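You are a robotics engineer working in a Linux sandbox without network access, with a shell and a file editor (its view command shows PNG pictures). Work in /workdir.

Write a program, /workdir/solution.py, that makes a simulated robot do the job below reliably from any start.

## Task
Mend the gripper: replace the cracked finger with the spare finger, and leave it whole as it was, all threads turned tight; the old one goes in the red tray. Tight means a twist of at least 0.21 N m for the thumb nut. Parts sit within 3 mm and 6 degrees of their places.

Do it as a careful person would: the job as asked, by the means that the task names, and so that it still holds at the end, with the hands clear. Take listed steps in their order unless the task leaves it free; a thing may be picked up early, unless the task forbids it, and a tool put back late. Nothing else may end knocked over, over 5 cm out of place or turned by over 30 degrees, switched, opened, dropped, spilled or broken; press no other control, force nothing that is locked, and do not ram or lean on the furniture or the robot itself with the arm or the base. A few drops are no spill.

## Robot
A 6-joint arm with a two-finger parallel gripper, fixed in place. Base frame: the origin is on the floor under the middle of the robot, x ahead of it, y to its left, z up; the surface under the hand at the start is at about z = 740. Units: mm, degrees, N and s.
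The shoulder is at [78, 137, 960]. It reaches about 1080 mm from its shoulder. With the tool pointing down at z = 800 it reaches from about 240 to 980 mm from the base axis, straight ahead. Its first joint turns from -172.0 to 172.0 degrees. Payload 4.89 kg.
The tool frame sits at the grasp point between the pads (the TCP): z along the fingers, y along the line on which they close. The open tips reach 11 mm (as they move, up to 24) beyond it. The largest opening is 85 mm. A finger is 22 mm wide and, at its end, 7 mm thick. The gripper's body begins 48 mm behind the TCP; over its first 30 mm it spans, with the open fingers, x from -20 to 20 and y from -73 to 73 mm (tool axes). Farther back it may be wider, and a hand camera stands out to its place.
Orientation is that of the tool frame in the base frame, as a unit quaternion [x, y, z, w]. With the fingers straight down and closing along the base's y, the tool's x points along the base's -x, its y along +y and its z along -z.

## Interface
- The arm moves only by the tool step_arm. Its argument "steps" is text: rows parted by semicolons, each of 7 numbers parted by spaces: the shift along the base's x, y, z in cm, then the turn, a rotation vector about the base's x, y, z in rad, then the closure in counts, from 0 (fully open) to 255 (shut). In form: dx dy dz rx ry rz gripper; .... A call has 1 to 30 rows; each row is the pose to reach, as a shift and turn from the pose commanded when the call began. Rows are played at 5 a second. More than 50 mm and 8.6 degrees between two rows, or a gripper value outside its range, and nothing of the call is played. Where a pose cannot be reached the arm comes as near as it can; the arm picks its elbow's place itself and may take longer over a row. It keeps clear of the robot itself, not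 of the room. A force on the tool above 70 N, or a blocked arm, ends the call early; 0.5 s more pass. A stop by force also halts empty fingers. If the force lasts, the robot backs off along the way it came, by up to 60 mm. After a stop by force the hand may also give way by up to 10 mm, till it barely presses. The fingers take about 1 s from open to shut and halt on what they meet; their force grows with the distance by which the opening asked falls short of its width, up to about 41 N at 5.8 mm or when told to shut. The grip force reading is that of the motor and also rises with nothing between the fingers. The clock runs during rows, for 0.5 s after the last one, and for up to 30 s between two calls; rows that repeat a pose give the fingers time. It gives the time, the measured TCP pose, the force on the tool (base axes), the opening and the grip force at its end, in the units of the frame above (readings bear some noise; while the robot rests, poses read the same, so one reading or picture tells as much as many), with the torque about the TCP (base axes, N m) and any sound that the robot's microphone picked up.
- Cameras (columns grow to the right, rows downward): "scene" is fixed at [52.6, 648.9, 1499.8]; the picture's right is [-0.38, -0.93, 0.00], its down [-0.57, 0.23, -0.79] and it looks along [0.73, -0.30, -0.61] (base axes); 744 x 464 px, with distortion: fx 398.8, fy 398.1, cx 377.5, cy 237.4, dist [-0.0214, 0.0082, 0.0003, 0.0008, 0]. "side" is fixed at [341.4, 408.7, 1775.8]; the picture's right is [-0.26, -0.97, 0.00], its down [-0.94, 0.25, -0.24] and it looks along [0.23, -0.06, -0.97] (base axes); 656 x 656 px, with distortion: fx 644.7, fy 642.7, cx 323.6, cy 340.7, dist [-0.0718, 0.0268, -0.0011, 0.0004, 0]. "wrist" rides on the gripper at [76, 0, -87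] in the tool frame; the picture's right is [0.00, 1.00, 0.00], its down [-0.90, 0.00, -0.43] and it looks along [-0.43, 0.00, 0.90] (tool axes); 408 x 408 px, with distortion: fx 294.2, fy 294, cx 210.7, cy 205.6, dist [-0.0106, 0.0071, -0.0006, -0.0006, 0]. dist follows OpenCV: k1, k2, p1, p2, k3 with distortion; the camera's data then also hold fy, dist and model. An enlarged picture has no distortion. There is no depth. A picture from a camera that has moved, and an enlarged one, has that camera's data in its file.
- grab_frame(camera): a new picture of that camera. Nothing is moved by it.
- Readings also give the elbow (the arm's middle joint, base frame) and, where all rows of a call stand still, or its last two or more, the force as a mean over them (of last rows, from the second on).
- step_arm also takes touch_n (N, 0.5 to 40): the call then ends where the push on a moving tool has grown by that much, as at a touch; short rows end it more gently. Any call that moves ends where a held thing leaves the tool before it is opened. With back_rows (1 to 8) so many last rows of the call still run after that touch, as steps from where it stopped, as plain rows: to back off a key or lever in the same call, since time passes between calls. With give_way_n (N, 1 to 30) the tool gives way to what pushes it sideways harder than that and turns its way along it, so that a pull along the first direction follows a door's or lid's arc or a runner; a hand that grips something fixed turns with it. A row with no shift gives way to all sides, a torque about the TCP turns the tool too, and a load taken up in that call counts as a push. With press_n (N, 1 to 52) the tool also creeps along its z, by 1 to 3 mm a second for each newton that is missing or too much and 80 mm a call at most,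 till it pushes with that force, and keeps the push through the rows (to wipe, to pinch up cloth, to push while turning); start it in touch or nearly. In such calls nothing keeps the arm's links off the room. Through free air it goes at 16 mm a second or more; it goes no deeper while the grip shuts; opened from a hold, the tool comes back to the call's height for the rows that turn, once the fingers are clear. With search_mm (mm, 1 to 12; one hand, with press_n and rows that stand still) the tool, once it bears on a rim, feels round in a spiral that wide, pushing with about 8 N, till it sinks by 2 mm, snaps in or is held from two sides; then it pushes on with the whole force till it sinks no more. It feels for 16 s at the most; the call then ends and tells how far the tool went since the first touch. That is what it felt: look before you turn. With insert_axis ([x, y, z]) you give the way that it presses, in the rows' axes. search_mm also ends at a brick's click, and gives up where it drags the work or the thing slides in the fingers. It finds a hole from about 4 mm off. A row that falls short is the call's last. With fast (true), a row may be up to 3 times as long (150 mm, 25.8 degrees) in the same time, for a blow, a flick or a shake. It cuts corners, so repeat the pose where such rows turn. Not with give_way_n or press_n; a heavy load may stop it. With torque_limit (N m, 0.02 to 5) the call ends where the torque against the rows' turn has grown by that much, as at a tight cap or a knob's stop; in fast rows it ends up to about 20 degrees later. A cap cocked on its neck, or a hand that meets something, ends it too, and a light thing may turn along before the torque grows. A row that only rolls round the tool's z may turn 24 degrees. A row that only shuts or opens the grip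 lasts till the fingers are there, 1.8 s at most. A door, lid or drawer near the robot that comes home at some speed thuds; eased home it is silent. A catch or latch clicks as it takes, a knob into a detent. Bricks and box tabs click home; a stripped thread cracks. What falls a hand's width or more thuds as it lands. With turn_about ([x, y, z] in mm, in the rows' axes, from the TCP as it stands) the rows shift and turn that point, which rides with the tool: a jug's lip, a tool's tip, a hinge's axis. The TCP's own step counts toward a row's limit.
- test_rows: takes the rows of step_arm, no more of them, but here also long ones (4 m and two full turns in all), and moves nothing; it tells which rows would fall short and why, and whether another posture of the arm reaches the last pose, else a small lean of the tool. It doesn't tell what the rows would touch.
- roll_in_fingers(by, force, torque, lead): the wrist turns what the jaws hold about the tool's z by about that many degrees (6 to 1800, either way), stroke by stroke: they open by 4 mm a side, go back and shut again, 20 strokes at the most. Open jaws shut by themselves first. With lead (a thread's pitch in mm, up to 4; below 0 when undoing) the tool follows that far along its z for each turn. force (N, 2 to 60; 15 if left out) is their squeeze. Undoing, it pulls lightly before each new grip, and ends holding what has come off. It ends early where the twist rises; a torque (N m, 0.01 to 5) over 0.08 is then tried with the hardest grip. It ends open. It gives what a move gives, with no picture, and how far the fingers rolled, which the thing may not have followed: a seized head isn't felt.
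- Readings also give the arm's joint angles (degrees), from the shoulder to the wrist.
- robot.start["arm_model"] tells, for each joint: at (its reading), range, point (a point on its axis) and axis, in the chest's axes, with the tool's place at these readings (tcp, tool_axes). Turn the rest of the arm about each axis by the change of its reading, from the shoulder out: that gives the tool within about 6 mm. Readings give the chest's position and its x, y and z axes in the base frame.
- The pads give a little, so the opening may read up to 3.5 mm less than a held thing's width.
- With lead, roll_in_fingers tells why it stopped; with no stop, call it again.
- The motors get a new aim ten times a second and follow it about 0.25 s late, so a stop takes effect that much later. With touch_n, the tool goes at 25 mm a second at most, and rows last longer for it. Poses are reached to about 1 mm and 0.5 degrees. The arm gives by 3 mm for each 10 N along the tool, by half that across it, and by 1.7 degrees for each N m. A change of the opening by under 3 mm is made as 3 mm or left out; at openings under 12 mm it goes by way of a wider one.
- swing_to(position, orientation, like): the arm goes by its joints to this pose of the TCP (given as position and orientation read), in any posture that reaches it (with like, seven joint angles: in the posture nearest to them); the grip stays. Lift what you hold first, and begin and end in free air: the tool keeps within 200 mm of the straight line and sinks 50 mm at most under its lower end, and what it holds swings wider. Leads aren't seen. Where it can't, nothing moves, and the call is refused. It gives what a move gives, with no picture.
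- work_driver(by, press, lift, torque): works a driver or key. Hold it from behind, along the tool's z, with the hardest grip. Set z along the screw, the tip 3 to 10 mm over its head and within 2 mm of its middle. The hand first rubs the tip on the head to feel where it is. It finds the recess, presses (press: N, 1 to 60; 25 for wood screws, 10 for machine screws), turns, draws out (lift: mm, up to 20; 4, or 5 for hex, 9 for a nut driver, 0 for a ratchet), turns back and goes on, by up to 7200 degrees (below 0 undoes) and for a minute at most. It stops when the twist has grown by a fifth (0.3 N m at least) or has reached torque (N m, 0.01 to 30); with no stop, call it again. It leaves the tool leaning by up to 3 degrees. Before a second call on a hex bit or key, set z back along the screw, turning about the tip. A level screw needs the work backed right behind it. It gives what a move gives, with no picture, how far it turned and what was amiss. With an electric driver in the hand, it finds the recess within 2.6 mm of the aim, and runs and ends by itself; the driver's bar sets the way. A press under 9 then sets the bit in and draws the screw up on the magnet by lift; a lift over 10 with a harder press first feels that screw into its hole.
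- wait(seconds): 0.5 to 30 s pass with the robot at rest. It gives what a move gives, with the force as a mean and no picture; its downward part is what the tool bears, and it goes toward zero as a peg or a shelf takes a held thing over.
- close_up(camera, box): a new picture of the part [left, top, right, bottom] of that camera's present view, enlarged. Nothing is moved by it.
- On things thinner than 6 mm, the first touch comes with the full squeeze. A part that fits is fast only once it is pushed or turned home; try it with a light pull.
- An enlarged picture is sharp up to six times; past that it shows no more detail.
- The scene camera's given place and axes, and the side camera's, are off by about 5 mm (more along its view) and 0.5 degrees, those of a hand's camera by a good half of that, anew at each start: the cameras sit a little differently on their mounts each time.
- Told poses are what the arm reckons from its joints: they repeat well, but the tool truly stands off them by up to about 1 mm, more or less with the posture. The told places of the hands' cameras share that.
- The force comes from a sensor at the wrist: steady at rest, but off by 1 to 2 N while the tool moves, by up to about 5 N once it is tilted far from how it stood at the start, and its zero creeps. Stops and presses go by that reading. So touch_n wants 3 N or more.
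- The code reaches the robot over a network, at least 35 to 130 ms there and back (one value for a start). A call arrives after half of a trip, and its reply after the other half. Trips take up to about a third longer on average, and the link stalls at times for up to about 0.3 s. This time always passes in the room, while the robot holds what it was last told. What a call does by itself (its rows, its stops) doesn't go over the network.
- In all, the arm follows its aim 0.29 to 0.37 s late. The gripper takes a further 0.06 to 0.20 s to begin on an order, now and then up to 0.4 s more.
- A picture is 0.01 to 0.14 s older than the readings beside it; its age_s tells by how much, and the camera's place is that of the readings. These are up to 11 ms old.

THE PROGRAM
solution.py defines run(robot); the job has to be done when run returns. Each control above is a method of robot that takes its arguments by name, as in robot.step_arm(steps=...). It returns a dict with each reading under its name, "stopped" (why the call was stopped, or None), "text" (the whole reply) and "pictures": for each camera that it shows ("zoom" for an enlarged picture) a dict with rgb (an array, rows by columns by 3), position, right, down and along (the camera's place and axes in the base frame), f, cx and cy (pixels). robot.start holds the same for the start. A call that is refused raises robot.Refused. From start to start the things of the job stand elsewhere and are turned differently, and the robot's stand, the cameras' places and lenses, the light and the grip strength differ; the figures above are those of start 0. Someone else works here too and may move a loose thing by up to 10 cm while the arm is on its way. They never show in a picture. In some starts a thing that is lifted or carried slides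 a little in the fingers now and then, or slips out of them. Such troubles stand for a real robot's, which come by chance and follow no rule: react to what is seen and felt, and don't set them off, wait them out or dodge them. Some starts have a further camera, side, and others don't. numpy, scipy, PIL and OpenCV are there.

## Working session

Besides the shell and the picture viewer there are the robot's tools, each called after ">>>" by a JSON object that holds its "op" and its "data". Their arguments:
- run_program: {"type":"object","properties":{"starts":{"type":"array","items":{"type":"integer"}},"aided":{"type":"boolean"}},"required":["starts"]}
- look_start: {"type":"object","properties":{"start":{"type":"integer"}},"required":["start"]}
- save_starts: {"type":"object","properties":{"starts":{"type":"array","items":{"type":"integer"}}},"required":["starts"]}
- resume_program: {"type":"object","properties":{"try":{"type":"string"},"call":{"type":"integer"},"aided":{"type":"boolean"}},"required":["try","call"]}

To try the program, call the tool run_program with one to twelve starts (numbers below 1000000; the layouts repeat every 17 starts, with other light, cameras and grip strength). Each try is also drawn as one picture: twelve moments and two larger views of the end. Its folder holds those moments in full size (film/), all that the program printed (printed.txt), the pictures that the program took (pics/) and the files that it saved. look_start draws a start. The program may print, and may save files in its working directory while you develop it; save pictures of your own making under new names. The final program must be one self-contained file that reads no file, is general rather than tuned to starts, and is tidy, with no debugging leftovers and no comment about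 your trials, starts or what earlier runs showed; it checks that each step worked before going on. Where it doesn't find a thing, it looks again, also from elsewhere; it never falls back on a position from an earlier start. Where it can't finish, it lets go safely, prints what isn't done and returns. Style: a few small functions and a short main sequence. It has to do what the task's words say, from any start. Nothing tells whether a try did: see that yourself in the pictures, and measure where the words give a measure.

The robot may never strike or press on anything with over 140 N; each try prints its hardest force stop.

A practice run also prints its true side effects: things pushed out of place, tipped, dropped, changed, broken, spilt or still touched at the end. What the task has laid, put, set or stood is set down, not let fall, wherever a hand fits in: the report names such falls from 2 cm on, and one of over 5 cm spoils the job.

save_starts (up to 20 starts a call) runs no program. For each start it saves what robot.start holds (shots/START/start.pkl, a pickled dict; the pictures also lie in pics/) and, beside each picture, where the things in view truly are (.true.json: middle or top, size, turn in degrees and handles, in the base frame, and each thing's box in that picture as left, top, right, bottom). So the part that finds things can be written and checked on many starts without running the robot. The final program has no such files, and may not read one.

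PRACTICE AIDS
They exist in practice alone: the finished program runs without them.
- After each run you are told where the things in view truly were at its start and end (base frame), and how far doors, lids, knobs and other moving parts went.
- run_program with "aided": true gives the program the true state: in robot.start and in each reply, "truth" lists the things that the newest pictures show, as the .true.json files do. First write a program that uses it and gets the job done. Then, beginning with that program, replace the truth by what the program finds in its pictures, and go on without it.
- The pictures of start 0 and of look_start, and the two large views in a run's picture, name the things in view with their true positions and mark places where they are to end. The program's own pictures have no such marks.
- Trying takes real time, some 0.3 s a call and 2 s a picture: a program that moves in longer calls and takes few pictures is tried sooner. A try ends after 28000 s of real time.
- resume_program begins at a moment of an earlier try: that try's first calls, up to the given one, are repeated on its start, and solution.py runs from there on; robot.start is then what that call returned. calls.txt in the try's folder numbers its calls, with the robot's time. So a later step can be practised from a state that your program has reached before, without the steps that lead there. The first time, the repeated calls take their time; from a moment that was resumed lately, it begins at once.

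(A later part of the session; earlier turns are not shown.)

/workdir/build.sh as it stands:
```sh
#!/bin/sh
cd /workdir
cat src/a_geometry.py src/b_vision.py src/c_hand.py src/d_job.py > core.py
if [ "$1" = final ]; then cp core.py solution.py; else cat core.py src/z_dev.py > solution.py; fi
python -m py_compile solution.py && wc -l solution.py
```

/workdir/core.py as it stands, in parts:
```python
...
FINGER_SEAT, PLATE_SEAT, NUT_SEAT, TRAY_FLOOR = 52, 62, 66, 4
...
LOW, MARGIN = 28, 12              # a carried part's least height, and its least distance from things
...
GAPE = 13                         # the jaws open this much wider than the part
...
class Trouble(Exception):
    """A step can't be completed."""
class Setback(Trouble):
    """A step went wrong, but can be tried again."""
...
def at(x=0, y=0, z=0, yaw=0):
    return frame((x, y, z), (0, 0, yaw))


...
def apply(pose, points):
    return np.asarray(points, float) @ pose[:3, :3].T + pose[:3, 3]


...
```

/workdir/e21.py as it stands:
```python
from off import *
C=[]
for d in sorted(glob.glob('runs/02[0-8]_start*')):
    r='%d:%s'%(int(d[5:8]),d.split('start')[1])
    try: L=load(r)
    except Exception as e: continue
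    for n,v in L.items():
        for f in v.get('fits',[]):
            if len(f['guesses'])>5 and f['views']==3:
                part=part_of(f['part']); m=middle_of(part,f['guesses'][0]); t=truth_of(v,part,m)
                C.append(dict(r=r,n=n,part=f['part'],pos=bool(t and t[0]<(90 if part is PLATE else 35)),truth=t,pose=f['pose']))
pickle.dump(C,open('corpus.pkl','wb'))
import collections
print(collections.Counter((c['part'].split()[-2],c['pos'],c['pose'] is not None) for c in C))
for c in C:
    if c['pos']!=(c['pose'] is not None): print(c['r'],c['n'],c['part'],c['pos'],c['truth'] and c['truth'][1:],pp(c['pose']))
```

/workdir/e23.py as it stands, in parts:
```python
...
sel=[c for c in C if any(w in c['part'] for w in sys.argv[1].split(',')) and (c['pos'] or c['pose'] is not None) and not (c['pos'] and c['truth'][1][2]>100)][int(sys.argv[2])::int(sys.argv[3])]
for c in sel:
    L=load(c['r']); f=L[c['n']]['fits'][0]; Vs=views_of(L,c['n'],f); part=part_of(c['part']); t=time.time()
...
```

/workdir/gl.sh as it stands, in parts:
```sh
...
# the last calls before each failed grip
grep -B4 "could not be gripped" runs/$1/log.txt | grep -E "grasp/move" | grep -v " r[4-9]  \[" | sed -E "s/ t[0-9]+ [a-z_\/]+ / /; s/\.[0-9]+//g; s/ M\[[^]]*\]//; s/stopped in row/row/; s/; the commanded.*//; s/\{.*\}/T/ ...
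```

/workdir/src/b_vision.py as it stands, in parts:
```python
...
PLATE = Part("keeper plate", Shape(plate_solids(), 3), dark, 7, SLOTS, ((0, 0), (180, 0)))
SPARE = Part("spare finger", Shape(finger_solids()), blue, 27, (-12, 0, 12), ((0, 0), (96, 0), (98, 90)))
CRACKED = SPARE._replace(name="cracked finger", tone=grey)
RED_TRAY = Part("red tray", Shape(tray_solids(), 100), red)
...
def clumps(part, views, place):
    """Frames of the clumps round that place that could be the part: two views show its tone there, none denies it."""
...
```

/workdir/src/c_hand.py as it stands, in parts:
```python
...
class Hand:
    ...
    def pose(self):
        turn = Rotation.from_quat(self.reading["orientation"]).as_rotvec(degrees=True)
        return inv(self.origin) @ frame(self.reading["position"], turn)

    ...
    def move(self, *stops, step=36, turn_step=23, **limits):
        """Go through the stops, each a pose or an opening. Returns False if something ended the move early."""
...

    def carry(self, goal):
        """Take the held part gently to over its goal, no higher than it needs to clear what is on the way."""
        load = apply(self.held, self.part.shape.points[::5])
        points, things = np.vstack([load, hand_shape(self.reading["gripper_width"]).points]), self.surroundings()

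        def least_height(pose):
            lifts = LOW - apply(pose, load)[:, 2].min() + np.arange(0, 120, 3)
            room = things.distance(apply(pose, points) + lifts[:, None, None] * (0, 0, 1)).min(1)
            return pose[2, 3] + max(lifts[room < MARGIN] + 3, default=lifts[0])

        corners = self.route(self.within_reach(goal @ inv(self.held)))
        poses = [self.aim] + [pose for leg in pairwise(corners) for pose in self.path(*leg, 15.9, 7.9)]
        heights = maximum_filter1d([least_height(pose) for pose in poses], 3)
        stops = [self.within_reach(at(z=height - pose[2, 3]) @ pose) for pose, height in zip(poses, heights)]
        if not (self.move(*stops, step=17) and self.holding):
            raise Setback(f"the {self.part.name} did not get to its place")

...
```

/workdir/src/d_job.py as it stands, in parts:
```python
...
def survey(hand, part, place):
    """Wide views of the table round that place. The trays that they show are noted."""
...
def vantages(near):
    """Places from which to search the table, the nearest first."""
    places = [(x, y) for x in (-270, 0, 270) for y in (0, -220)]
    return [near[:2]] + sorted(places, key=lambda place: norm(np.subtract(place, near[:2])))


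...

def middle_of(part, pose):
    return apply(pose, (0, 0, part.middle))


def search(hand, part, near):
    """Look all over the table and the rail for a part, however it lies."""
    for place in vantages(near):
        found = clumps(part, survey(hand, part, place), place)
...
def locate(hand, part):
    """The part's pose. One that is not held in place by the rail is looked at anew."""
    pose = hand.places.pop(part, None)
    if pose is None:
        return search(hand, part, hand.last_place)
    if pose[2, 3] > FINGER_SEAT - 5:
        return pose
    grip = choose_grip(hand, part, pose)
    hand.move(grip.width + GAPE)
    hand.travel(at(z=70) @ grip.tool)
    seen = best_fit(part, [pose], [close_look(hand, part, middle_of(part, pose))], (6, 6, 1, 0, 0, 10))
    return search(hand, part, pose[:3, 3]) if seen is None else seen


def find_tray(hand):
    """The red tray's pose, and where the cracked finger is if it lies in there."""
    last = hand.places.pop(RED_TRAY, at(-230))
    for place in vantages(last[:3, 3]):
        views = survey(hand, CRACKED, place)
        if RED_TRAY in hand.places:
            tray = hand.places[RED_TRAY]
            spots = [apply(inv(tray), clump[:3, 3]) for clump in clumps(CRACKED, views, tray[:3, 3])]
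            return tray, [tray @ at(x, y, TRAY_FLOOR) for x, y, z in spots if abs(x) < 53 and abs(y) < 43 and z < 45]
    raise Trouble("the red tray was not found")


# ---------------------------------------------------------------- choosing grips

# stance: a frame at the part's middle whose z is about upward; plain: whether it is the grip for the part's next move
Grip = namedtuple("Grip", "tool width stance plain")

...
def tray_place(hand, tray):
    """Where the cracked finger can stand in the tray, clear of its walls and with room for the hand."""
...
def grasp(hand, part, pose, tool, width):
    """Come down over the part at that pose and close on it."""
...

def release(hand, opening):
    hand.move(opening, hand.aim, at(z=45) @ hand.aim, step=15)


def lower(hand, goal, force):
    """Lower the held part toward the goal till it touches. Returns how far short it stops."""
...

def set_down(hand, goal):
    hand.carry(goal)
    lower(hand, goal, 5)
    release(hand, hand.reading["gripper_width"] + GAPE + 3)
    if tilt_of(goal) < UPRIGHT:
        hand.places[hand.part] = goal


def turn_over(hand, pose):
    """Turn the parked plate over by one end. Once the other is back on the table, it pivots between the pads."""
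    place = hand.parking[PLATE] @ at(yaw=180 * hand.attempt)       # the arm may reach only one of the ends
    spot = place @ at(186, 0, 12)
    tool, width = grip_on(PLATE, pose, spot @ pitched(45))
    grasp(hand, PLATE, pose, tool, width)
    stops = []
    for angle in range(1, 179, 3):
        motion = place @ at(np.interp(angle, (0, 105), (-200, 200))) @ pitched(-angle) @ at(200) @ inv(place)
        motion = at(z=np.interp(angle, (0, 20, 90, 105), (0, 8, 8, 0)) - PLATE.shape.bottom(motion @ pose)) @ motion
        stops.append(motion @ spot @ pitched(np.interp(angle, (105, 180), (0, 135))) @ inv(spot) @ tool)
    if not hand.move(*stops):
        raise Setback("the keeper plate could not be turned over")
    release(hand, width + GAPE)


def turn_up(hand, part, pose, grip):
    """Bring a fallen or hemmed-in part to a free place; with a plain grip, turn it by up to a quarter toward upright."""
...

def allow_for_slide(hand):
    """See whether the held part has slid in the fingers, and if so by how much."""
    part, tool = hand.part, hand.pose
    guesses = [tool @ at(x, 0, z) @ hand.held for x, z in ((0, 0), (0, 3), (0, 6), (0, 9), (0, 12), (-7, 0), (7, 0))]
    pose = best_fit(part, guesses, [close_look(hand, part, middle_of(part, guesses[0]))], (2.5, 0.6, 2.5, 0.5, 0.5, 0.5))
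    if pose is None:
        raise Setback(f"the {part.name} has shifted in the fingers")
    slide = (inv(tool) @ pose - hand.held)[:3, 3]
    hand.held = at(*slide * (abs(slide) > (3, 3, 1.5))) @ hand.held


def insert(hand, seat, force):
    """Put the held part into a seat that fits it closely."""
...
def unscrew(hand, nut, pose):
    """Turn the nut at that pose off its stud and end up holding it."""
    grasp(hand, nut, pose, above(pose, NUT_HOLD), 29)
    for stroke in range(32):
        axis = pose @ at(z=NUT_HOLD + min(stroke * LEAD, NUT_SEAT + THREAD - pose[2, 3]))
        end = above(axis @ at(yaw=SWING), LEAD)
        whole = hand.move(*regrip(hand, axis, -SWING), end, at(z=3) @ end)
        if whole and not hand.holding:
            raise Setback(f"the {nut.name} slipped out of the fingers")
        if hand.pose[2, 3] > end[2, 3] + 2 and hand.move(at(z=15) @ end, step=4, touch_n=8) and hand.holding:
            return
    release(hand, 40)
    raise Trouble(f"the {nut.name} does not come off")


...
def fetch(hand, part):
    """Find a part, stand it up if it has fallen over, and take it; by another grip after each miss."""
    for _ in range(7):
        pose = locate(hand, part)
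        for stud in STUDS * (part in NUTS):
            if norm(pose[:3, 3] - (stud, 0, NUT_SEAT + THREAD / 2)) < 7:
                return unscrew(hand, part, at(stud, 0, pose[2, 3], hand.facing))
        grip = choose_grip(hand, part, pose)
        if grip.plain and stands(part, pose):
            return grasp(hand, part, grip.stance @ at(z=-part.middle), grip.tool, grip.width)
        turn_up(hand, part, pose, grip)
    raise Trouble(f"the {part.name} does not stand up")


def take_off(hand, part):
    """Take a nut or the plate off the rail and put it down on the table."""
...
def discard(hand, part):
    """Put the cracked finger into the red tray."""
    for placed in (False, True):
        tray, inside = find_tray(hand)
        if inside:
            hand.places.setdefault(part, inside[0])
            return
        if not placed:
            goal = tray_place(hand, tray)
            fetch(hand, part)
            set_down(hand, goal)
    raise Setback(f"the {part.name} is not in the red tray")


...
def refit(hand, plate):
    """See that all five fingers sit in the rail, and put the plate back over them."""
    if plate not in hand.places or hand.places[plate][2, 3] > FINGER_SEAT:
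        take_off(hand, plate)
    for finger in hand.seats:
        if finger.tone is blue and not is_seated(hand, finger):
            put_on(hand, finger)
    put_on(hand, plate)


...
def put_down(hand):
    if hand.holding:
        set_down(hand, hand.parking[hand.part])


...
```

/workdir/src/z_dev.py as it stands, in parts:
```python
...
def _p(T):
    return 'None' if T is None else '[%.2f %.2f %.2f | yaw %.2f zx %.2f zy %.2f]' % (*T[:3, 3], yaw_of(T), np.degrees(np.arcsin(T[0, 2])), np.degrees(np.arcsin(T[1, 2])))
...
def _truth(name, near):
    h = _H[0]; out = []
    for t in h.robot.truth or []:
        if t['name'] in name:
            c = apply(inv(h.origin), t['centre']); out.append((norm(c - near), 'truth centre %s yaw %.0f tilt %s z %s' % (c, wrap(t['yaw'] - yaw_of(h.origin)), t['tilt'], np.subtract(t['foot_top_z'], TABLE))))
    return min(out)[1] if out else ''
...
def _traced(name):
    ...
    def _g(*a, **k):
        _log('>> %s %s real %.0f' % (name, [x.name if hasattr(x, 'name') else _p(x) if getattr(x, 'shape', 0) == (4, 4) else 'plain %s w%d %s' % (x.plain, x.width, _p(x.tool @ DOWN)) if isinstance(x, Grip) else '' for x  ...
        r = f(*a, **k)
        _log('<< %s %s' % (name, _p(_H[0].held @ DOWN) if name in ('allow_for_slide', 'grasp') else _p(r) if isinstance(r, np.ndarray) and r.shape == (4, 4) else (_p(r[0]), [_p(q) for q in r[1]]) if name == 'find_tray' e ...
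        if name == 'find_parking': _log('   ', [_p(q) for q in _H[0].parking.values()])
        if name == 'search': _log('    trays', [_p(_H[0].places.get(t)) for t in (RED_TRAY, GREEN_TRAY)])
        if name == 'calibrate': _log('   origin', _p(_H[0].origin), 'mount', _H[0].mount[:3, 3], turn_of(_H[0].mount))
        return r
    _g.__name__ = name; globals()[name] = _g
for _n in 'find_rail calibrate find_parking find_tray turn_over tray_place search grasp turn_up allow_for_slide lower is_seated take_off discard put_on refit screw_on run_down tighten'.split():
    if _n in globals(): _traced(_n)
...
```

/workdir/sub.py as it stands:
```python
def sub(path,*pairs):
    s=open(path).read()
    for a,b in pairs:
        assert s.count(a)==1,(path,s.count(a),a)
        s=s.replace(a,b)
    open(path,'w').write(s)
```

>>> {"op": "run_program", "data": {"starts": [12,13,14,15,16,1,4,7], "aided": true}}

```text
start 12: the program ran to its end; ended at 1557 s after 606 calls; force stops 0; side effects: none; picture: runs/030_start12/film.png
truly, at the start (base frame, mm): blue finger middle [740.0, 480.0, 820.0], turned -90.0 degrees; blue finger middle [740.0, 415.0, 820.0], turned -90.0 degrees; blue finger middle [740.0, 350.0, 820.0], turned -90.0 degrees; spare finger middle [675.0, 125.0, 772.0], turned -52.0 degrees; blue finger middle [740.0, 220.0, 820.0], turned -90.0 degrees; keeper plate middle [740.0, 350.0, 809.0], turned -90.0 degrees; thumb nut middle [740.0, 528.0, 815.0], turned -90.0 degrees; thumb nut middle [740.0, 172.0, 815.0], turned -90.0 degrees; cracked finger middle [740.0, 285.0, 820.0], turned -90.0 degrees; red tray top [663.0, 571.0, 744.0], turned 88.0 degrees; green tray middle [675.0, 125.0, 750.0], turned -52.0 degrees
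truly, at the end (base frame, mm): blue finger middle [740.0, 480.0, 820.0], turned -90.0 degrees; blue finger middle [740.0, 415.0, 820.0], turned -90.0 degrees; blue finger middle [740.0, 350.0, 820.0], turned -90.0 degrees; spare finger middle [740.0, 285.0, 820.0], turned -90.0 degrees; blue finger middle [740.0, 220.0, 820.0], turned -90.0 degrees; keeper plate middle [740.0, 350.0, 809.0], turned -90.0 degrees; thumb nut middle [740.0, 528.0, 815.0], turned -98.0 degrees; thumb nut middle [740.0, 172.0, 815.0], turned -82.0 degrees; cracked finger middle [664.0, 570.0, 772.0], turned -92.0 degrees; red tray top [663.0, 571.0, 744.0], turned 88.0 degrees; green tray middle [675.0, 125.0, 750.0], turned -52.0 degrees; leaflet middle [998.0, 336.0, 873.0], turned -89.0 degrees
Setback: the cracked finger is not in the red tray.
Setback: the spare finger could not be gripped.
Setback: the left thumb nut could not be gripped.
Setback: the right thumb nut could not be gripped.
The gripper is mended.
calls 606 sim 1557.4 real 1755

start 13: the program ran to its end; ended at 1230 s after 461 calls; force stops 0; side effects: none; picture: runs/030_start13/film.png
truly, at the start (base frame, mm): blue finger middle [380.0, -640.0, 820.0], turned 180.0 degrees; blue finger middle [315.0, -640.0, 820.0], turned 180.0 degrees; blue finger middle [250.0, -640.0, 820.0], turned 180.0 degrees; spare finger middle [48.0, -515.0, 772.0], turned -149.0 degrees; blue finger middle [120.0, -640.0, 820.0], turned 180.0 degrees; keeper plate middle [250.0, -640.0, 809.0], turned 180.0 degrees; thumb nut middle [428.0, -640.0, 815.0], turned -180.0 degrees; thumb nut middle [72.0, -640.0, 815.0], turned -180.0 degrees; cracked finger middle [185.0, -640.0, 820.0], turned 180.0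 degrees; red tray top [464.0, -625.0, 744.0], turned 144.0 degrees
truly, at the end (base frame, mm): blue finger middle [380.0, -640.0, 820.0], turned 180.0 degrees; blue finger middle [315.0, -640.0, 820.0], turned 180.0 degrees; blue finger middle [250.0, -640.0, 820.0], turned 180.0 degrees; spare finger middle [185.0, -640.0, 820.0], turned -180.0 degrees; blue finger middle [120.0, -640.0, 820.0], turned 180.0 degrees; keeper plate middle [251.0, -641.0, 809.0], turned -180.0 degrees; thumb nut middle [428.0, -640.0, 815.0], turned 179.0 degrees; thumb nut middle [72.0, -640.0, 815.0], turned 168.0 degrees; cracked finger middle [450.0, -582.0, 778.0], turned 95.0 degrees; red tray top [464.0, -625.0, 744.0], turned 144.0 degrees; green tray middle [48.0, -515.0, 750.0], turned -149.0 degrees; leaflet middle [225.0, -916.0, 873.0], turned -170.0 degrees
Setback: the spare finger could not be gripped.
Setback: the left thumb nut could not be gripped.
Setback: the right thumb nut could not be gripped.
The gripper is mended.
calls 461 sim 1229.7 real 1463

start 14: the program ran to its end; ended at 1421 s after 578 calls; force stops 0; side effects: none; picture: runs/030_start14/film.png
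truly, at the start (base frame, mm): blue finger middle [640.0, 380.0, 820.0], turned -90.0 degrees; blue finger middle [640.0, 315.0, 820.0], turned -90.0 degrees; blue finger middle [640.0, 250.0, 820.0], turned -90.0 degrees; spare finger middle [696.0, -46.0, 772.0], turned -83.0 degrees; blue finger middle [640.0, 120.0, 820.0], turned -90.0 degrees; keeper plate middle [640.0, 250.0, 809.0], turned -90.0 degrees; thumb nut middle [640.0, 428.0, 815.0], turned -90.0 degrees; thumb nut middle [640.0, 72.0, 815.0], turned -90.0 degrees; cracked finger middle [640.0, 185.0, 820.0], turned -90.0 degrees; red tray top [682.0, 509.0, 744.0], turned -20.0 degrees
truly, at the end (base frame, mm): blue finger middle [640.0, 380.0, 820.0], turned -90.0 degrees; blue finger middle [640.0, 315.0, 820.0], turned -90.0 degrees; blue finger middle [640.0, 251.0, 820.0], turned -90.0 degrees; spare finger middle [640.0, 185.0, 820.0], turned -90.0 degrees; blue finger middle [405.0, 179.0, 753.0], turned 29.0 degrees; keeper plate middle [404.0, 212.0, 772.0], turned -90.0 degrees; thumb nut middle [474.0, 361.0, 749.0], turned -68.0 degrees; thumb nut middle [322.0, 153.0, 749.0], turned -68.0 degrees; cracked finger middle [661.0, 546.0, 778.0], turned -108.0 degrees; red tray top [682.0, 509.0, 744.0], turned -20.0 degrees; green tray middle [696.0, -46.0, 750.0], turned -83.0 degrees
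Setback: the spare finger could not be gripped.
Setback: the keeper plate has shifted in the fingers.
Setback: the keeper plate has shifted in the fingers.
Setback: the keeper plate has shifted in the fingers.
Stopped: the finger no. 5 was not found. Not done: refit the keeper plate, screw on the left thumb nut, screw on the right thumb nut.
calls 578 sim 1420.9 real 1591

start 15: the program ran to its end; ended at 1164 s after 389 calls; force stops 0; side effects: none; picture: runs/030_start15/film.png
truly, at the start (base frame, mm): blue finger middle [640.0, 430.0, 820.0], turned -90.0 degrees; blue finger middle [640.0, 365.0, 820.0], turned -90.0 degrees; blue finger middle [640.0, 300.0, 820.0], turned -90.0 degrees; spare finger middle [525.0, 65.0, 772.0], turned -88.0 degrees; blue finger middle [640.0, 170.0, 820.0], turned -90.0 degrees; keeper plate middle [640.0, 300.0, 809.0], turned -90.0 degrees; thumb nut middle [640.0, 478.0, 815.0], turned -90.0 degrees; thumb nut middle [640.0, 122.0, 815.0], turned -90.0 degrees; cracked finger middle [640.0, 235.0, 820.0], turned -90.0 degrees
truly, at the end (base frame, mm): blue finger middle [640.0, 430.0, 820.0], turned -90.0 degrees; blue finger middle [640.0, 365.0, 820.0], turned -90.0 degrees; blue finger middle [640.0, 300.0, 820.0], turned -90.0 degrees; spare finger middle [525.0, 65.0, 772.0], turned -88.0 degrees; blue finger middle [640.0, 170.0, 820.0], turned -90.0 degrees; keeper plate middle [380.0, 300.0, 747.0], turned -90.0 degrees; thumb nut middle [474.0, 409.0, 749.0], turned -69.0 degrees; thumb nut middle [474.0, 190.0, 749.0], turned -69.0 degrees; cracked finger middle [696.0, 409.0, 774.0], turned 115.0 degrees; green tray middle [525.0, 65.0, 750.0], turned -88.0 degrees
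Setback: the cracked finger is not in the red tray.
Stopped: the cracked finger was not found. Not done: discard the cracked finger, put on the spare finger, refit the keeper plate, screw on the left thumb nut, screw on the right thumb nut.
calls 389 sim 1164.3 real 1386

start 16: the program ran to its end; ended at 1176 s after 445 calls; force stops 0; side effects: none; picture: runs/030_start16/film.png
truly, at the start (base frame, mm): blue finger middle [640.0, 430.0, 820.0], turned -90.0 degrees; blue finger middle [640.0, 365.0, 820.0], turned -90.0 degrees; blue finger middle [640.0, 300.0, 820.0], turned -90.0 degrees; spare finger middle [542.0, 35.0, 772.0], turned -116.0 degrees; blue finger middle [640.0, 170.0, 820.0], turned -90.0 degrees; keeper plate middle [640.0, 300.0, 809.0], turned -90.0 degrees; thumb nut middle [640.0, 478.0, 815.0], turned -90.0 degrees; thumb nut middle [640.0, 122.0, 815.0], turned -90.0 degrees; cracked finger middle [640.0, 235.0, 820.0], turned -90.0 degrees; red tray top [714.0, 520.0, 744.0], turned -96.0 degrees; green tray middle [542.0, 35.0, 750.0], turned -116.0 degrees
truly, at the end (base frame, mm): blue finger middle [640.0, 430.0, 820.0], turned -90.0 degrees; blue finger middle [640.0, 365.0, 820.0], turned -90.0 degrees; blue finger middle [640.0, 300.0, 820.0], turned -90.0 degrees; spare finger middle [640.0, 235.0, 820.0], turned -90.0 degrees; blue finger middle [640.0, 170.0, 820.0], turned -90.0 degrees; keeper plate middle [640.0, 300.0, 809.0], turned -90.0 degrees; thumb nut middle [640.0, 478.0, 815.0], turned -78.0 degrees; thumb nut middle [640.0, 122.0, 815.0], turned -116.0 degrees; cracked finger middle [683.0, 507.0, 763.0], turned 84.0 degrees; red tray top [714.0, 520.0, 744.0], turned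 -96.0 degrees; green tray middle [542.0, 35.0, 750.0], turned -116.0 degrees; leaflet middle [915.0, 269.0, 873.0], turned -85.0 degrees
Setback: the spare finger could not be gripped.
Setback: the left thumb nut could not be gripped.
Setback: the right thumb nut could not be gripped.
The gripper is mended.
calls 445 sim 1176.0 real 1300

start 1: the program ran to its end; ended at 1114 s after 425 calls; force stops 0; side effects: none; picture: runs/030_start1/film.png
truly, at the start (base frame, mm): blue finger middle [740.0, 80.0, 820.0], turned -90.0 degrees; blue finger middle [740.0, 15.0, 820.0], turned -90.0 degrees; blue finger middle [740.0, -50.0, 820.0], turned -90.0 degrees; spare finger middle [781.0, -385.0, 772.0], turned -78.0 degrees; blue finger middle [740.0, -180.0, 820.0], turned -90.0 degrees; keeper plate middle [740.0, -50.0, 809.0], turned -90.0 degrees; thumb nut middle [740.0, 128.0, 815.0], turned -90.0 degrees; thumb nut middle [740.0, -228.0, 815.0], turned -90.0 degrees; cracked finger middle [740.0, -115.0, 820.0], turned -90.0 degrees; red tray top [716.0, 159.0, 744.0], turned 146.0 degrees; red tray middle [716.0, 159.0, 750.0], turned 146.0 degrees
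truly, at the end (base frame, mm): blue finger middle [611.0, 468.0, 750.0], turned 151.0 degrees; blue finger middle [740.0, 15.0, 820.0], turned -90.0 degrees; blue finger middle [740.0, -50.0, 820.0], turned -90.0 degrees; spare finger middle [740.0, -115.0, 820.0], turned -90.0 degrees; blue finger middle [740.0, -180.0, 820.0], turned -90.0 degrees; keeper plate middle [481.0, 16.0, 747.0], turned -90.0 degrees; thumb nut middle [574.0, 60.0, 749.0], turned -69.0 degrees; thumb nut middle [573.0, -160.0, 749.0], turned -68.0 degrees; cracked finger middle [714.0, 180.0, 754.0], turned -58.0 degrees; red tray top [716.0, 159.0, 744.0], turned 146.0 degrees; green tray middle [781.0, -385.0, 750.0], turned -78.0 degrees
Setback: the spare finger could not be gripped.
Setback: the spare finger has shifted in the fingers.
Setback: the keeper plate does not go into its place.
Setback: the finger no. 1 could not be gripped.
Stopped: the finger no. 1 was not found. Not done: refit the keeper plate, screw on the left thumb nut, screw on the right thumb nut.
calls 425 sim 1113.8 real 1262

start 4: the program ran to its end; ended at 1394 s after 541 calls; force stops 0; side effects: none; picture: runs/030_start4/film.png
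truly, at the start (base frame, mm): blue finger middle [640.0, 480.0, 820.0], turned -90.0 degrees; blue finger middle [640.0, 415.0, 820.0], turned -90.0 degrees; blue finger middle [640.0, 350.0, 820.0], turned -90.0 degrees; spare finger middle [750.0, 72.0, 772.0], turned -123.0 degrees; blue finger middle [640.0, 220.0, 820.0], turned -90.0 degrees; keeper plate middle [640.0, 350.0, 809.0], turned -90.0 degrees; thumb nut middle [640.0, 528.0, 815.0], turned -90.0 degrees; thumb nut middle [640.0, 172.0, 815.0], turned -90.0 degrees; cracked finger middle [640.0, 285.0, 820.0], turned -90.0 degrees; red tray top [545.0, 543.0, 744.0], turned 94.0 degrees
truly, at the end (base frame, mm): blue finger middle [640.0, 480.0, 820.0], turned -90.0 degrees; blue finger middle [640.0, 415.0, 820.0], turned -90.0 degrees; blue finger middle [640.0, 350.0, 820.0], turned -90.0 degrees; spare finger middle [640.0, 285.0, 820.0], turned 90.0 degrees; blue finger middle [640.0, 220.0, 820.0], turned -90.0 degrees; keeper plate middle [640.0, 351.0, 809.0], turned -90.0 degrees; thumb nut middle [640.0, 528.0, 815.0], turned -90.0 degrees; thumb nut middle [640.0, 172.0, 815.0], turned -79.0 degrees; cracked finger middle [545.0, 543.0, 772.0], turned -86.0 degrees; red tray top [545.0, 543.0, 744.0], turned 94.0 degrees; green tray middle [750.0, 72.0, 750.0], turned -123.0 degrees; leaflet middle [866.0, 441.0, 873.0], turned -90.0 degrees
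Setback: the cracked finger is not in the red tray.
Setback: the spare finger has shifted in the fingers.
Setback: the spare finger did not get to its place.
Setback: the left thumb nut could not be gripped.
Setback: the right thumb nut could not be gripped.
The gripper is mended.
calls 541 sim 1393.5 real 1521

start 7: the program ran to its end; ended at 1836 s after 733 calls; force stops 0; side effects: none; picture: runs/030_start7/film.png
truly, at the start (base frame, mm): blue finger middle [690.0, 580.0, 820.0], turned -90.0 degrees; blue finger middle [690.0, 515.0, 820.0], turned -90.0 degrees; blue finger middle [690.0, 450.0, 820.0], turned -90.0 degrees; spare finger middle [737.0, 142.0, 772.0], turned -119.0 degrees; blue finger middle [690.0, 320.0, 820.0], turned -90.0 degrees; keeper plate middle [690.0, 450.0, 809.0], turned -90.0 degrees; thumb nut middle [690.0, 628.0, 815.0], turned -90.0 degrees; thumb nut middle [690.0, 272.0, 815.0], turned -90.0 degrees; cracked finger middle [690.0, 385.0, 820.0], turned -90.0 degrees; red tray top [587.0, 605.0, 744.0], turned -38.0 degrees; red tray middle [587.0, 605.0, 750.0], turned -38.0 degrees
truly, at the end (base frame, mm): blue finger middle [690.0, 580.0, 820.0], turned -90.0 degrees; blue finger middle [690.0, 515.0, 820.0], turned -90.0 degrees; blue finger middle [690.0, 450.0, 820.0], turned -90.0 degrees; spare finger middle [690.0, 385.0, 820.0], turned -90.0 degrees; blue finger middle [815.0, 372.0, 750.0], turned 97.0 degrees; keeper plate middle [430.0, 385.0, 747.0], turned -90.0 degrees; thumb nut middle [506.0, 537.0, 749.0], turned -69.0 degrees; thumb nut middle [524.0, 340.0, 749.0], turned -68.0 degrees; cracked finger middle [549.0, 605.0, 778.0], turned -113.0 degrees; red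 tray top [587.0, 605.0, 744.0], turned -38.0 degrees; red tray middle [587.0, 605.0, 750.0], turned -38.0 degrees
Setback: the keeper plate has shifted in the fingers.
Setback: the finger no. 5 could not be gripped.
Setback: the finger no. 5 has shifted in the fingers.
Setback: the keeper plate does not go into its place.
Setback: the keeper plate has shifted in the fingers.
Stopped: the finger no. 5 was not found. Not done: refit the keeper plate, screw on the left thumb nut, screw on the right thumb nut.
calls 733 sim 1835.8 real 1933
```

```bash
cd /workdir && for s in 14 7 1; do echo == $s; awk '/## STALE keeper/{f=1} f' runs/030_start$s/log.txt | grep -E "^##|^!!|fit |carry/move|touch_n|grasp/move r2 " | sed -E "s/ t([0-9]+) / /; s/ M\[[^]]*\]//; s/stopped in row/row/; s/: the force.*//; s/\{'touch_n': ([0-9]+)\}/T\1/; s/\.[0-9]+//g; s/truth centre/T/; s/agree \[[^]]*\] \([0-9]*s\)//" | cut -c1-150 | head -13; done; grep -h "## STALE" runs/030_start*/log.txt | grep -v thumb | tr '\n' ';'
```

```text
== 14
## STALE keeper plate -63 -1
242 fetch/grasp/move r22 T8 [-62 -260 24 | yaw -179 zx 0 zy -0] F[0, 0, 2] w60 g0  
243 fetch/grasp/move r2  [-62 -260 25 | yaw -179 zx 0 zy -0] F[-0, 0, 3] w48 g41  
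244 insert/carry/move r26  [-0 -0 145 | yaw -179 zx 0 zy -0] F[0, -0, -1] w48 g40  
    fit keeper plate [-2 0 120 | yaw 179 zx -0 zy -0] tilt 0  T [ 63   0 128.  ] yaw -0 tilt 0 z [120. 136.]
248 insert/lower/move r27 T9 [0 0 115 | yaw -179 zx -0 zy -0] F[0, -2, 1] w48 g41 STOP row 15
249 insert/carry/move r4  [-1 -0 145 | yaw -179 zx 0 zy -0] F[0, -0, -1] w48 g40  
    fit keeper plate [-4 -0 115 | yaw -179 zx 0 zy -0] tilt 0  T [ 62  -0 120.  ] yaw -0 tilt 8 z [ 86. 153.]
253 insert/lower/move r25 T9 [1 -0 115 | yaw 179 zx 0 zy -0] F[1, -1, 0] w48 g40 STOP row 16
254 insert/carry/move r5  [3 -0 150 | yaw 179 zx -0 zy 0] F[0, 1, -0] w48 g40  
    fit keeper plate None tilt -1  T [ 66  -0 125.  ] yaw -0 tilt 7 z [ 93. 158.]
!! Setback: the keeper plate has shifted in the fingers.
256 set_down/carry/move r24  [2 -260 58 | yaw -179 zx -0 zy 0] F[1, -0, -0] w48 g40  
== 7
## STALE keeper plate -50 -1
211 fetch/grasp/move r22 T8 [-49 -259 24 | yaw -179 zx 0 zy -0] F[0, -0, 0] w60 g0  
212 fetch/grasp/move r2  [-49 -259 24 | yaw -179 zx 0 zy 0] F[-0, -0, 0] w48 g32  
213 insert/carry/move r26  [-0 -0 145 | yaw 179 zx 0 zy 0] F[0, -0, -2] w48 g32  
    fit keeper plate [-15 -0 120 | yaw -179 zx 0 zy 0] tilt 0  T [ 50  -0 128.  ] yaw -0 tilt 0 z [121. 135.]
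217 insert/lower/move r27 T9 [14 0 112 | yaw -179 zx 0 zy 0] F[0, -0, -1] w48 g32 STOP row 16
218 insert/carry/move r4  [14 -0 146 | yaw 179 zx -0 zy 0] F[0, -0, -2] w48 g32  
    fit keeper plate [-0 -0 120 | yaw 179 zx -0 zy 0] tilt 0  T [ 64  -0 123.  ] yaw -0 tilt 7 z [ 90. 155.]
222 insert/lower/move r27 T9 [14 0 113 | yaw 179 zx -0 zy -0] F[0, -0, -2] w48 g32 STOP row 17
223 insert/carry/move r4  [13 -0 147 | yaw 179 zx 0 zy 0] F[0, -0, -2] w48 g32  
    fit keeper plate None tilt -1  T [ 63  -0 123.  ] yaw -0 tilt 8 z [ 89. 158.]
!! Setback: the keeper plate has shifted in the fingers.
225 set_down/carry/move r27  [14 -260 53 | yaw 179 zx 0 zy 0] F[0, 0, -0] w48 g32  
== 1
## STALE keeper plate 75 1
264 fetch/grasp/move r22 T8 [73 -258 24 | yaw 0 zx -0 zy 0] F[-0, -0, 0] w60 g0  
265 fetch/grasp/move r2  [73 -258 24 | yaw 0 zx -0 zy 0] F[-1, -1, 0] w48 g42  
266 insert/carry/move r27  [0 0 145 | yaw 0 zx -0 zy -0] F[-0, -0, -2] w48 g42  
    fit keeper plate [-9 0 119 | yaw 0 zx 0 zy -0] tilt 0  T [-74  -0 128.  ] yaw -0 tilt 0 z [120. 135.]
270 insert/lower/move r27 T9 [10 0 123 | yaw 0 zx -0 zy 0] F[-0, -0, 1] w48 g43 STOP row 12
271 insert/carry/move r5  [10 -0 145 | yaw 0 zx 0 zy 0] F[0, -0, -1] w48 g43  
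    fit keeper plate [1 -0 116 | yaw 0 zx 0 zy 0] tilt 0  T [-64  -1 122.  ] yaw -0 tilt 4 z [100. 145.]
275 insert/lower/move r26 T9 [10 0 117 | yaw 0 zx -0 zy -0] F[0, -0, -1] w48 g43 STOP row 15
276 insert/carry/move r4  [10 -0 150 | yaw 0 zx 0 zy -0] F[-0, -0, -1] w48 g42  
    fit keeper plate [4 -0 120 | yaw 0 zx 0 zy -0] tilt 0  T [-63  -0 124.  ] yaw -0 tilt 7 z [ 93. 155.]
280 insert/lower/move r27 T9 [4 0 138 | yaw -0 zx 0 zy 0] F[-0, -1, -2] w48 g42 STOP row 8
281 insert/carry/move r4  [5 -0 150 | yaw -0 zx -0 zy 0] F[-1, -0, -2] w48 g43  
## STALE tray 6 -63;## STALE spare finger 18 18;## STALE keeper plate 75 1;## STALE finger no. 1 -12 -2;## STALE tray 69 -4;## STALE spare finger 22 -3;## STALE keeper plate -14 -1;## STALE tray 11 -57;## STALE spare finger -21 10;## STALE keeper plate -18 0;## STALE tray -49 -17;## STALE spare finger 28 -2;## STALE keeper plate -63 -1;## STALE finger no. 5 4 -10;## STALE tray 74 -11;## STALE tray -64 -22;## STALE spare finger -7 -28;## STALE keeper plate 16 0;## STALE tray 63 -4;## STALE spare finger -6 9;## STALE keeper plate 3 -3;## STALE tray 12 -44;## STALE spare finger 11 -2;## STALE keeper plate -50 -1;## STALE finger no. 5 29 -8;
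```

```bash
cd /workdir && cat > ed10.py <<'E'
from sub import sub
sub('src/b_vision.py',
 ('''(-12, 0, 12), ((0, 0), (96, 0), (98, 90)))''','''(-12, 0, 12),
             ((0, 0), (20, 0), (25, 90), (96, 0), (98, 90)))'''))
sub('src/c_hand.py',
 ('''    def carry(self, goal):
''','''    def carry(self, goal, margin=MARGIN):
'''),('lifts[room < MARGIN]','lifts[room < margin]'),('np.arange(0, 120, 3)','np.arange(0, 150, 3)'))
sub('src/d_job.py',
 ('''def middle_of(part, pose):
    return apply(pose, (0, 0, part.middle))
''','''def middle_of(part, pose):
    return apply(pose, (0, 0, part.middle))


def on_rail(pose):
    return pose[2, 3] > FINGER_SEAT - 5
'''),
 ('''    if pose[2, 3] > FINGER_SEAT - 5:
        return pose
''','''    if on_rail(pose):
        return pose
'''),
 ('''    """The red tray's pose, and where the cracked finger is if it lies in there."""
    last = hand.places.pop(RED_TRAY, at(-230))
    for place in vantages(last[:3, 3]):
        views = survey(hand, CRACKED, place)
        if RED_TRAY in hand.places:
            tray = hand.places[RED_TRAY]
            spots = [apply(inv(tray), clump[:3, 3]) for clump in clumps(CRACKED, views, tray[:3, 3])]
            return tray, [tray @ at(x, y, TRAY_FLOOR) for x, y, z in spots if abs(x) < 53 and abs(y) < 43 and z < 45]
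    raise Trouble("the red tray was not found")
''','''    last = hand.places.pop(RED_TRAY, at(-230))
    for place in vantages(last[:3, 3]):
        survey(hand, None, place)
        if RED_TRAY in hand.places:
            return hand.places[RED_TRAY]
    raise Trouble("the red tray was not found")


def is_in_tray(hand, part):
    tray = find_tray(hand)
    hand.places[part] = locate(hand, part)
    points = apply(inv(tray) @ hand.places[part], part.shape.points)
    return (abs(points).max(0) < (64, 54, 70)).all()
'''),
 ('''def release(hand, opening):
    hand.move(opening, hand.aim, at(z=45) @ hand.aim, step=15)
''','''def release(hand):
    hand.move(hand.reading["gripper_width"] + GAPE + 3, hand.aim, at(z=45) @ hand.aim, step=15)
'''),
 ('''def set_down(hand, goal):
    hand.carry(goal)
    lower(hand, goal, 5)
    release(hand, hand.reading["gripper_width"] + GAPE + 3)
''','''def set_down(hand, goal, margin=MARGIN):
    hand.carry(goal, margin)
    lower(hand, goal, 5)
    release(hand)
'''),
 ('''    release(hand, width + GAPE)
''','''    release(hand)
'''),
 ('''def allow_for_slide(hand):
    """See whether the held part has slid in the fingers, and if so by how much."""
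''','''def slide_of(hand):
    """How far the held part is seen to have slid in the fingers."""
'''),
 ('''    slide = (inv(tool) @ pose - hand.held)[:3, 3]
    hand.held = at(*slide * (abs(slide) > (3, 3, 1.5))) @ hand.held
''','''    slide = (inv(tool) @ pose - hand.held)[:3, 3]
    return slide * (abs(slide) > (3, 3, 1.5))
'''),
 ('''        allow_for_slide(hand)
''','''        hand.held = at(*slide_of(hand)) @ hand.held
'''),
 ('''    release(hand, 40)
    raise Trouble''','''    release(hand)
    raise Trouble'''),
 ('''            return grasp(hand, part, grip.stance @ at(z=-part.middle), grip.tool, grip.width)
        turn_up(hand, part, pose, grip)
''','''            grasp(hand, part, grip.stance @ at(z=-part.middle), grip.tool, grip.width)
            if part is not PLATE or on_rail(pose) or not slide_of(hand)[0]:
                return
            raise Setback("the keeper plate is not gripped at its middle")
        turn_up(hand, part, pose, grip)
'''),
 ('''    for placed in (False, True):
        tray, inside = find_tray(hand)
        if inside:
            hand.places.setdefault(part, inside[0])
            return
        if not placed:
            goal = tray_place(hand, tray)
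            fetch(hand, part)
            set_down(hand, goal)
    raise Setback(f"the {part.name} is not in the red tray")
''','''    if is_in_tray(hand, part):
        return
    goal = tray_place(hand, hand.places[RED_TRAY])
    fetch(hand, part)
    insert(hand, goal, 5)
    release(hand)
    hand.places[part] = goal
    if not is_in_tray(hand, part):
        raise Setback(f"the {part.name} is not in the red tray")
'''),
 ('''    release(hand, hand.reading["gripper_width"] + GAPE + 3)
    if not is_seated''','''    release(hand)
    if not is_seated'''),
 ('if plate not in hand.places or hand.places[plate][2, 3] > FINGER_SEAT:','if plate not in hand.places or on_rail(hand.places[plate]):'),
 ('''    release(hand, 40)
    if not (is_seated''','''    release(hand)
    if not (is_seated'''),
 ('''        set_down(hand, hand.parking[hand.part])
''','''        set_down(hand, hand.parking[hand.part], 3 * MARGIN)      # it may hang askew
'''))
sub('src/z_dev.py',('turn_up allow_for_slide lower','turn_up slide_of is_in_tray lower'),("(_p(r[0]), [_p(q) for q in r[1]]) if name == 'find_tray' else r","r"),("name in ('allow_for_slide', 'grasp')","name == 'grasp'"))
E
python ed10.py && ./build.sh && python e21.py >/dev/null; sed -i "s/runs\/02\[0-8\]_start/runs\/0[23][0-9]_start/" e21.py; python e21.py | grep "^30:" | cut -c1-150 | head -20; sed -i 's/^for c in sel:/if len(sys.argv)>4: sel=[c for c in sel if c["r"] in sys.argv[4:]]\nfor c in sel:/' e23.py; python e23.py cracked 0 1 30:15 28:11
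```

```text
1255 solution.py
30:1 325 finger no. 1 False None [-150.08 -120.93 13.40 | yaw 162.59 zx 17.22 zy 71.08]
30:12 179 cracked finger True (array([-115.13,  -70.1 ,   22.  ]), 88, np.float64(22.045286639411472)) None
30:14 406 finger no. 5 False None [94.92 -290.36 0.22 | yaw 0.09 zx -0.08 zy 0.15]
30:14 433 finger no. 5 False None [-9.86 -149.37 -0.32 | yaw 91.30 zx 0.02 zy 0.02]
30:15 179 cracked finger True (array([-109.08,   55.57,   34.  ]), 35, np.float64(-154.9638989876579)) None
30:15 229 cracked finger True (array([-109.08,   55.57,   34.  ]), 35, np.float64(-154.9638989876579)) None
30:15 272 cracked finger True (array([-109.08,   55.57,   34.  ]), 35, np.float64(-154.9638989876579)) None
30:7 280 finger no. 5 False None [185.14 -135.54 14.01 | yaw -146.01 zx -33.68 zy 55.34]
30:7 336 finger no. 5 False None [184.94 -135.49 14.03 | yaw -145.91 zx -33.73 zy 55.27]
30:7 362 finger no. 5 False None [-26.19 -150.09 14.08 | yaw 90.81 zx 82.43 zy 0.91]
30:7 389 finger no. 5 False None [-25.93 -149.61 14.97 | yaw -84.90 zx -80.36 zy -4.98]
30:7 416 finger no. 5 False None [-25.06 -150.35 14.24 | yaw 90.00 zx 82.53 zy 0.12]
30:7 442 finger no. 5 False None [-2.12 -149.59 0.34 | yaw 90.05 zx 0.12 zy -0.09]
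30:7 506 finger no. 5 False None [-0.51 -168.58 0.34 | yaw -179.64 zx 0.05 zy 0.07]
28:11 163 cracked agree 0.66 old 0.65 rank 12 d 0.0 tilt 96 old 96 96 9.5s
28:11 190 cracked agree 0.73 old 0.73 rank 12 d 0.0 tilt 95 old 95 96 9.7s
28:11 217 cracked agree 0.90 old 0.90 rank 0 d 0.0 tilt 0 old 0 0 8.6s
28:11 280 cracked agree 0.36 old -1.00 rank 2 d -1.0 tilt 8 old -1 12 9.4s
28:11 323 cracked agree 0.26 old -1.00 rank 1 d -1.0 tilt 6 old -1 12 7.8s
28:11 366 cracked agree 0.76 old -1.00 rank 0 d -1.0 tilt 12 old -1 12 8.2s
28:11 388 cracked agree 0.75 old -1.00 rank 0 d -1.0 tilt 12 old -1 12 7.7s
28:11 417 cracked agree 0.75 old 0.75 rank 0 d 0.0 tilt 12 old 12 12 10.4s
28:11 488 cracked agree 0.72 old 0.72 rank 16 d 0.1 tilt 98 old 98 98 7.6s
28:11 515 cracked agree 0.87 old 0.87 rank 0 d 0.0 tilt 0 old 0 0 9.9s
30:15 179 cracked agree 0.71 old -1.00 rank 4 d -1.0 tilt 34 old -1 35 10.0s
30:15 229 cracked agree 0.70 old -1.00 rank 4 d -1.0 tilt 34 old -1 35 10.0s
30:15 272 cracked agree 0.66 old -1.00 rank 4 d -1.0 tilt 34 old -1 35 8.5s
```

```bash
cd /workdir && ./build.sh && wc -l solution.py && timeout 500 python smoke.py 2>&1 | tail -30
```

```text
1255 solution.py
1255 solution.py
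364
>> search ['spare finger', ''] real 5;>> take_off ['left thumb nut'] real 14;>> take_off ['right thumb nut'] real 16;>> take_off ['keeper plate'] real 19;>> discard ['cracked finger'] real 21;>> tray_place ['[-230.00 0.00 0.00 | yaw;>> slide_of [] real 28;>> put_on ['spare finger'] real 28;>> slide_of [] real 32;>> put_on ['keeper plate'] real 35;>> slide_of [] real 35;>> slide_of [] real 38;>> screw_on ['left thumb nut'] real 38;>> slide_of [] real 41;>> tighten ['[-178.00 0.00 100.80 | yaw ;>> screw_on ['right thumb nut'] real 41;>> slide_of [] real 44;>> tighten ['[178.00 0.00 100.80 | yaw 1;The gripper is mended.
calls 232 sim 0.0 real 44
```

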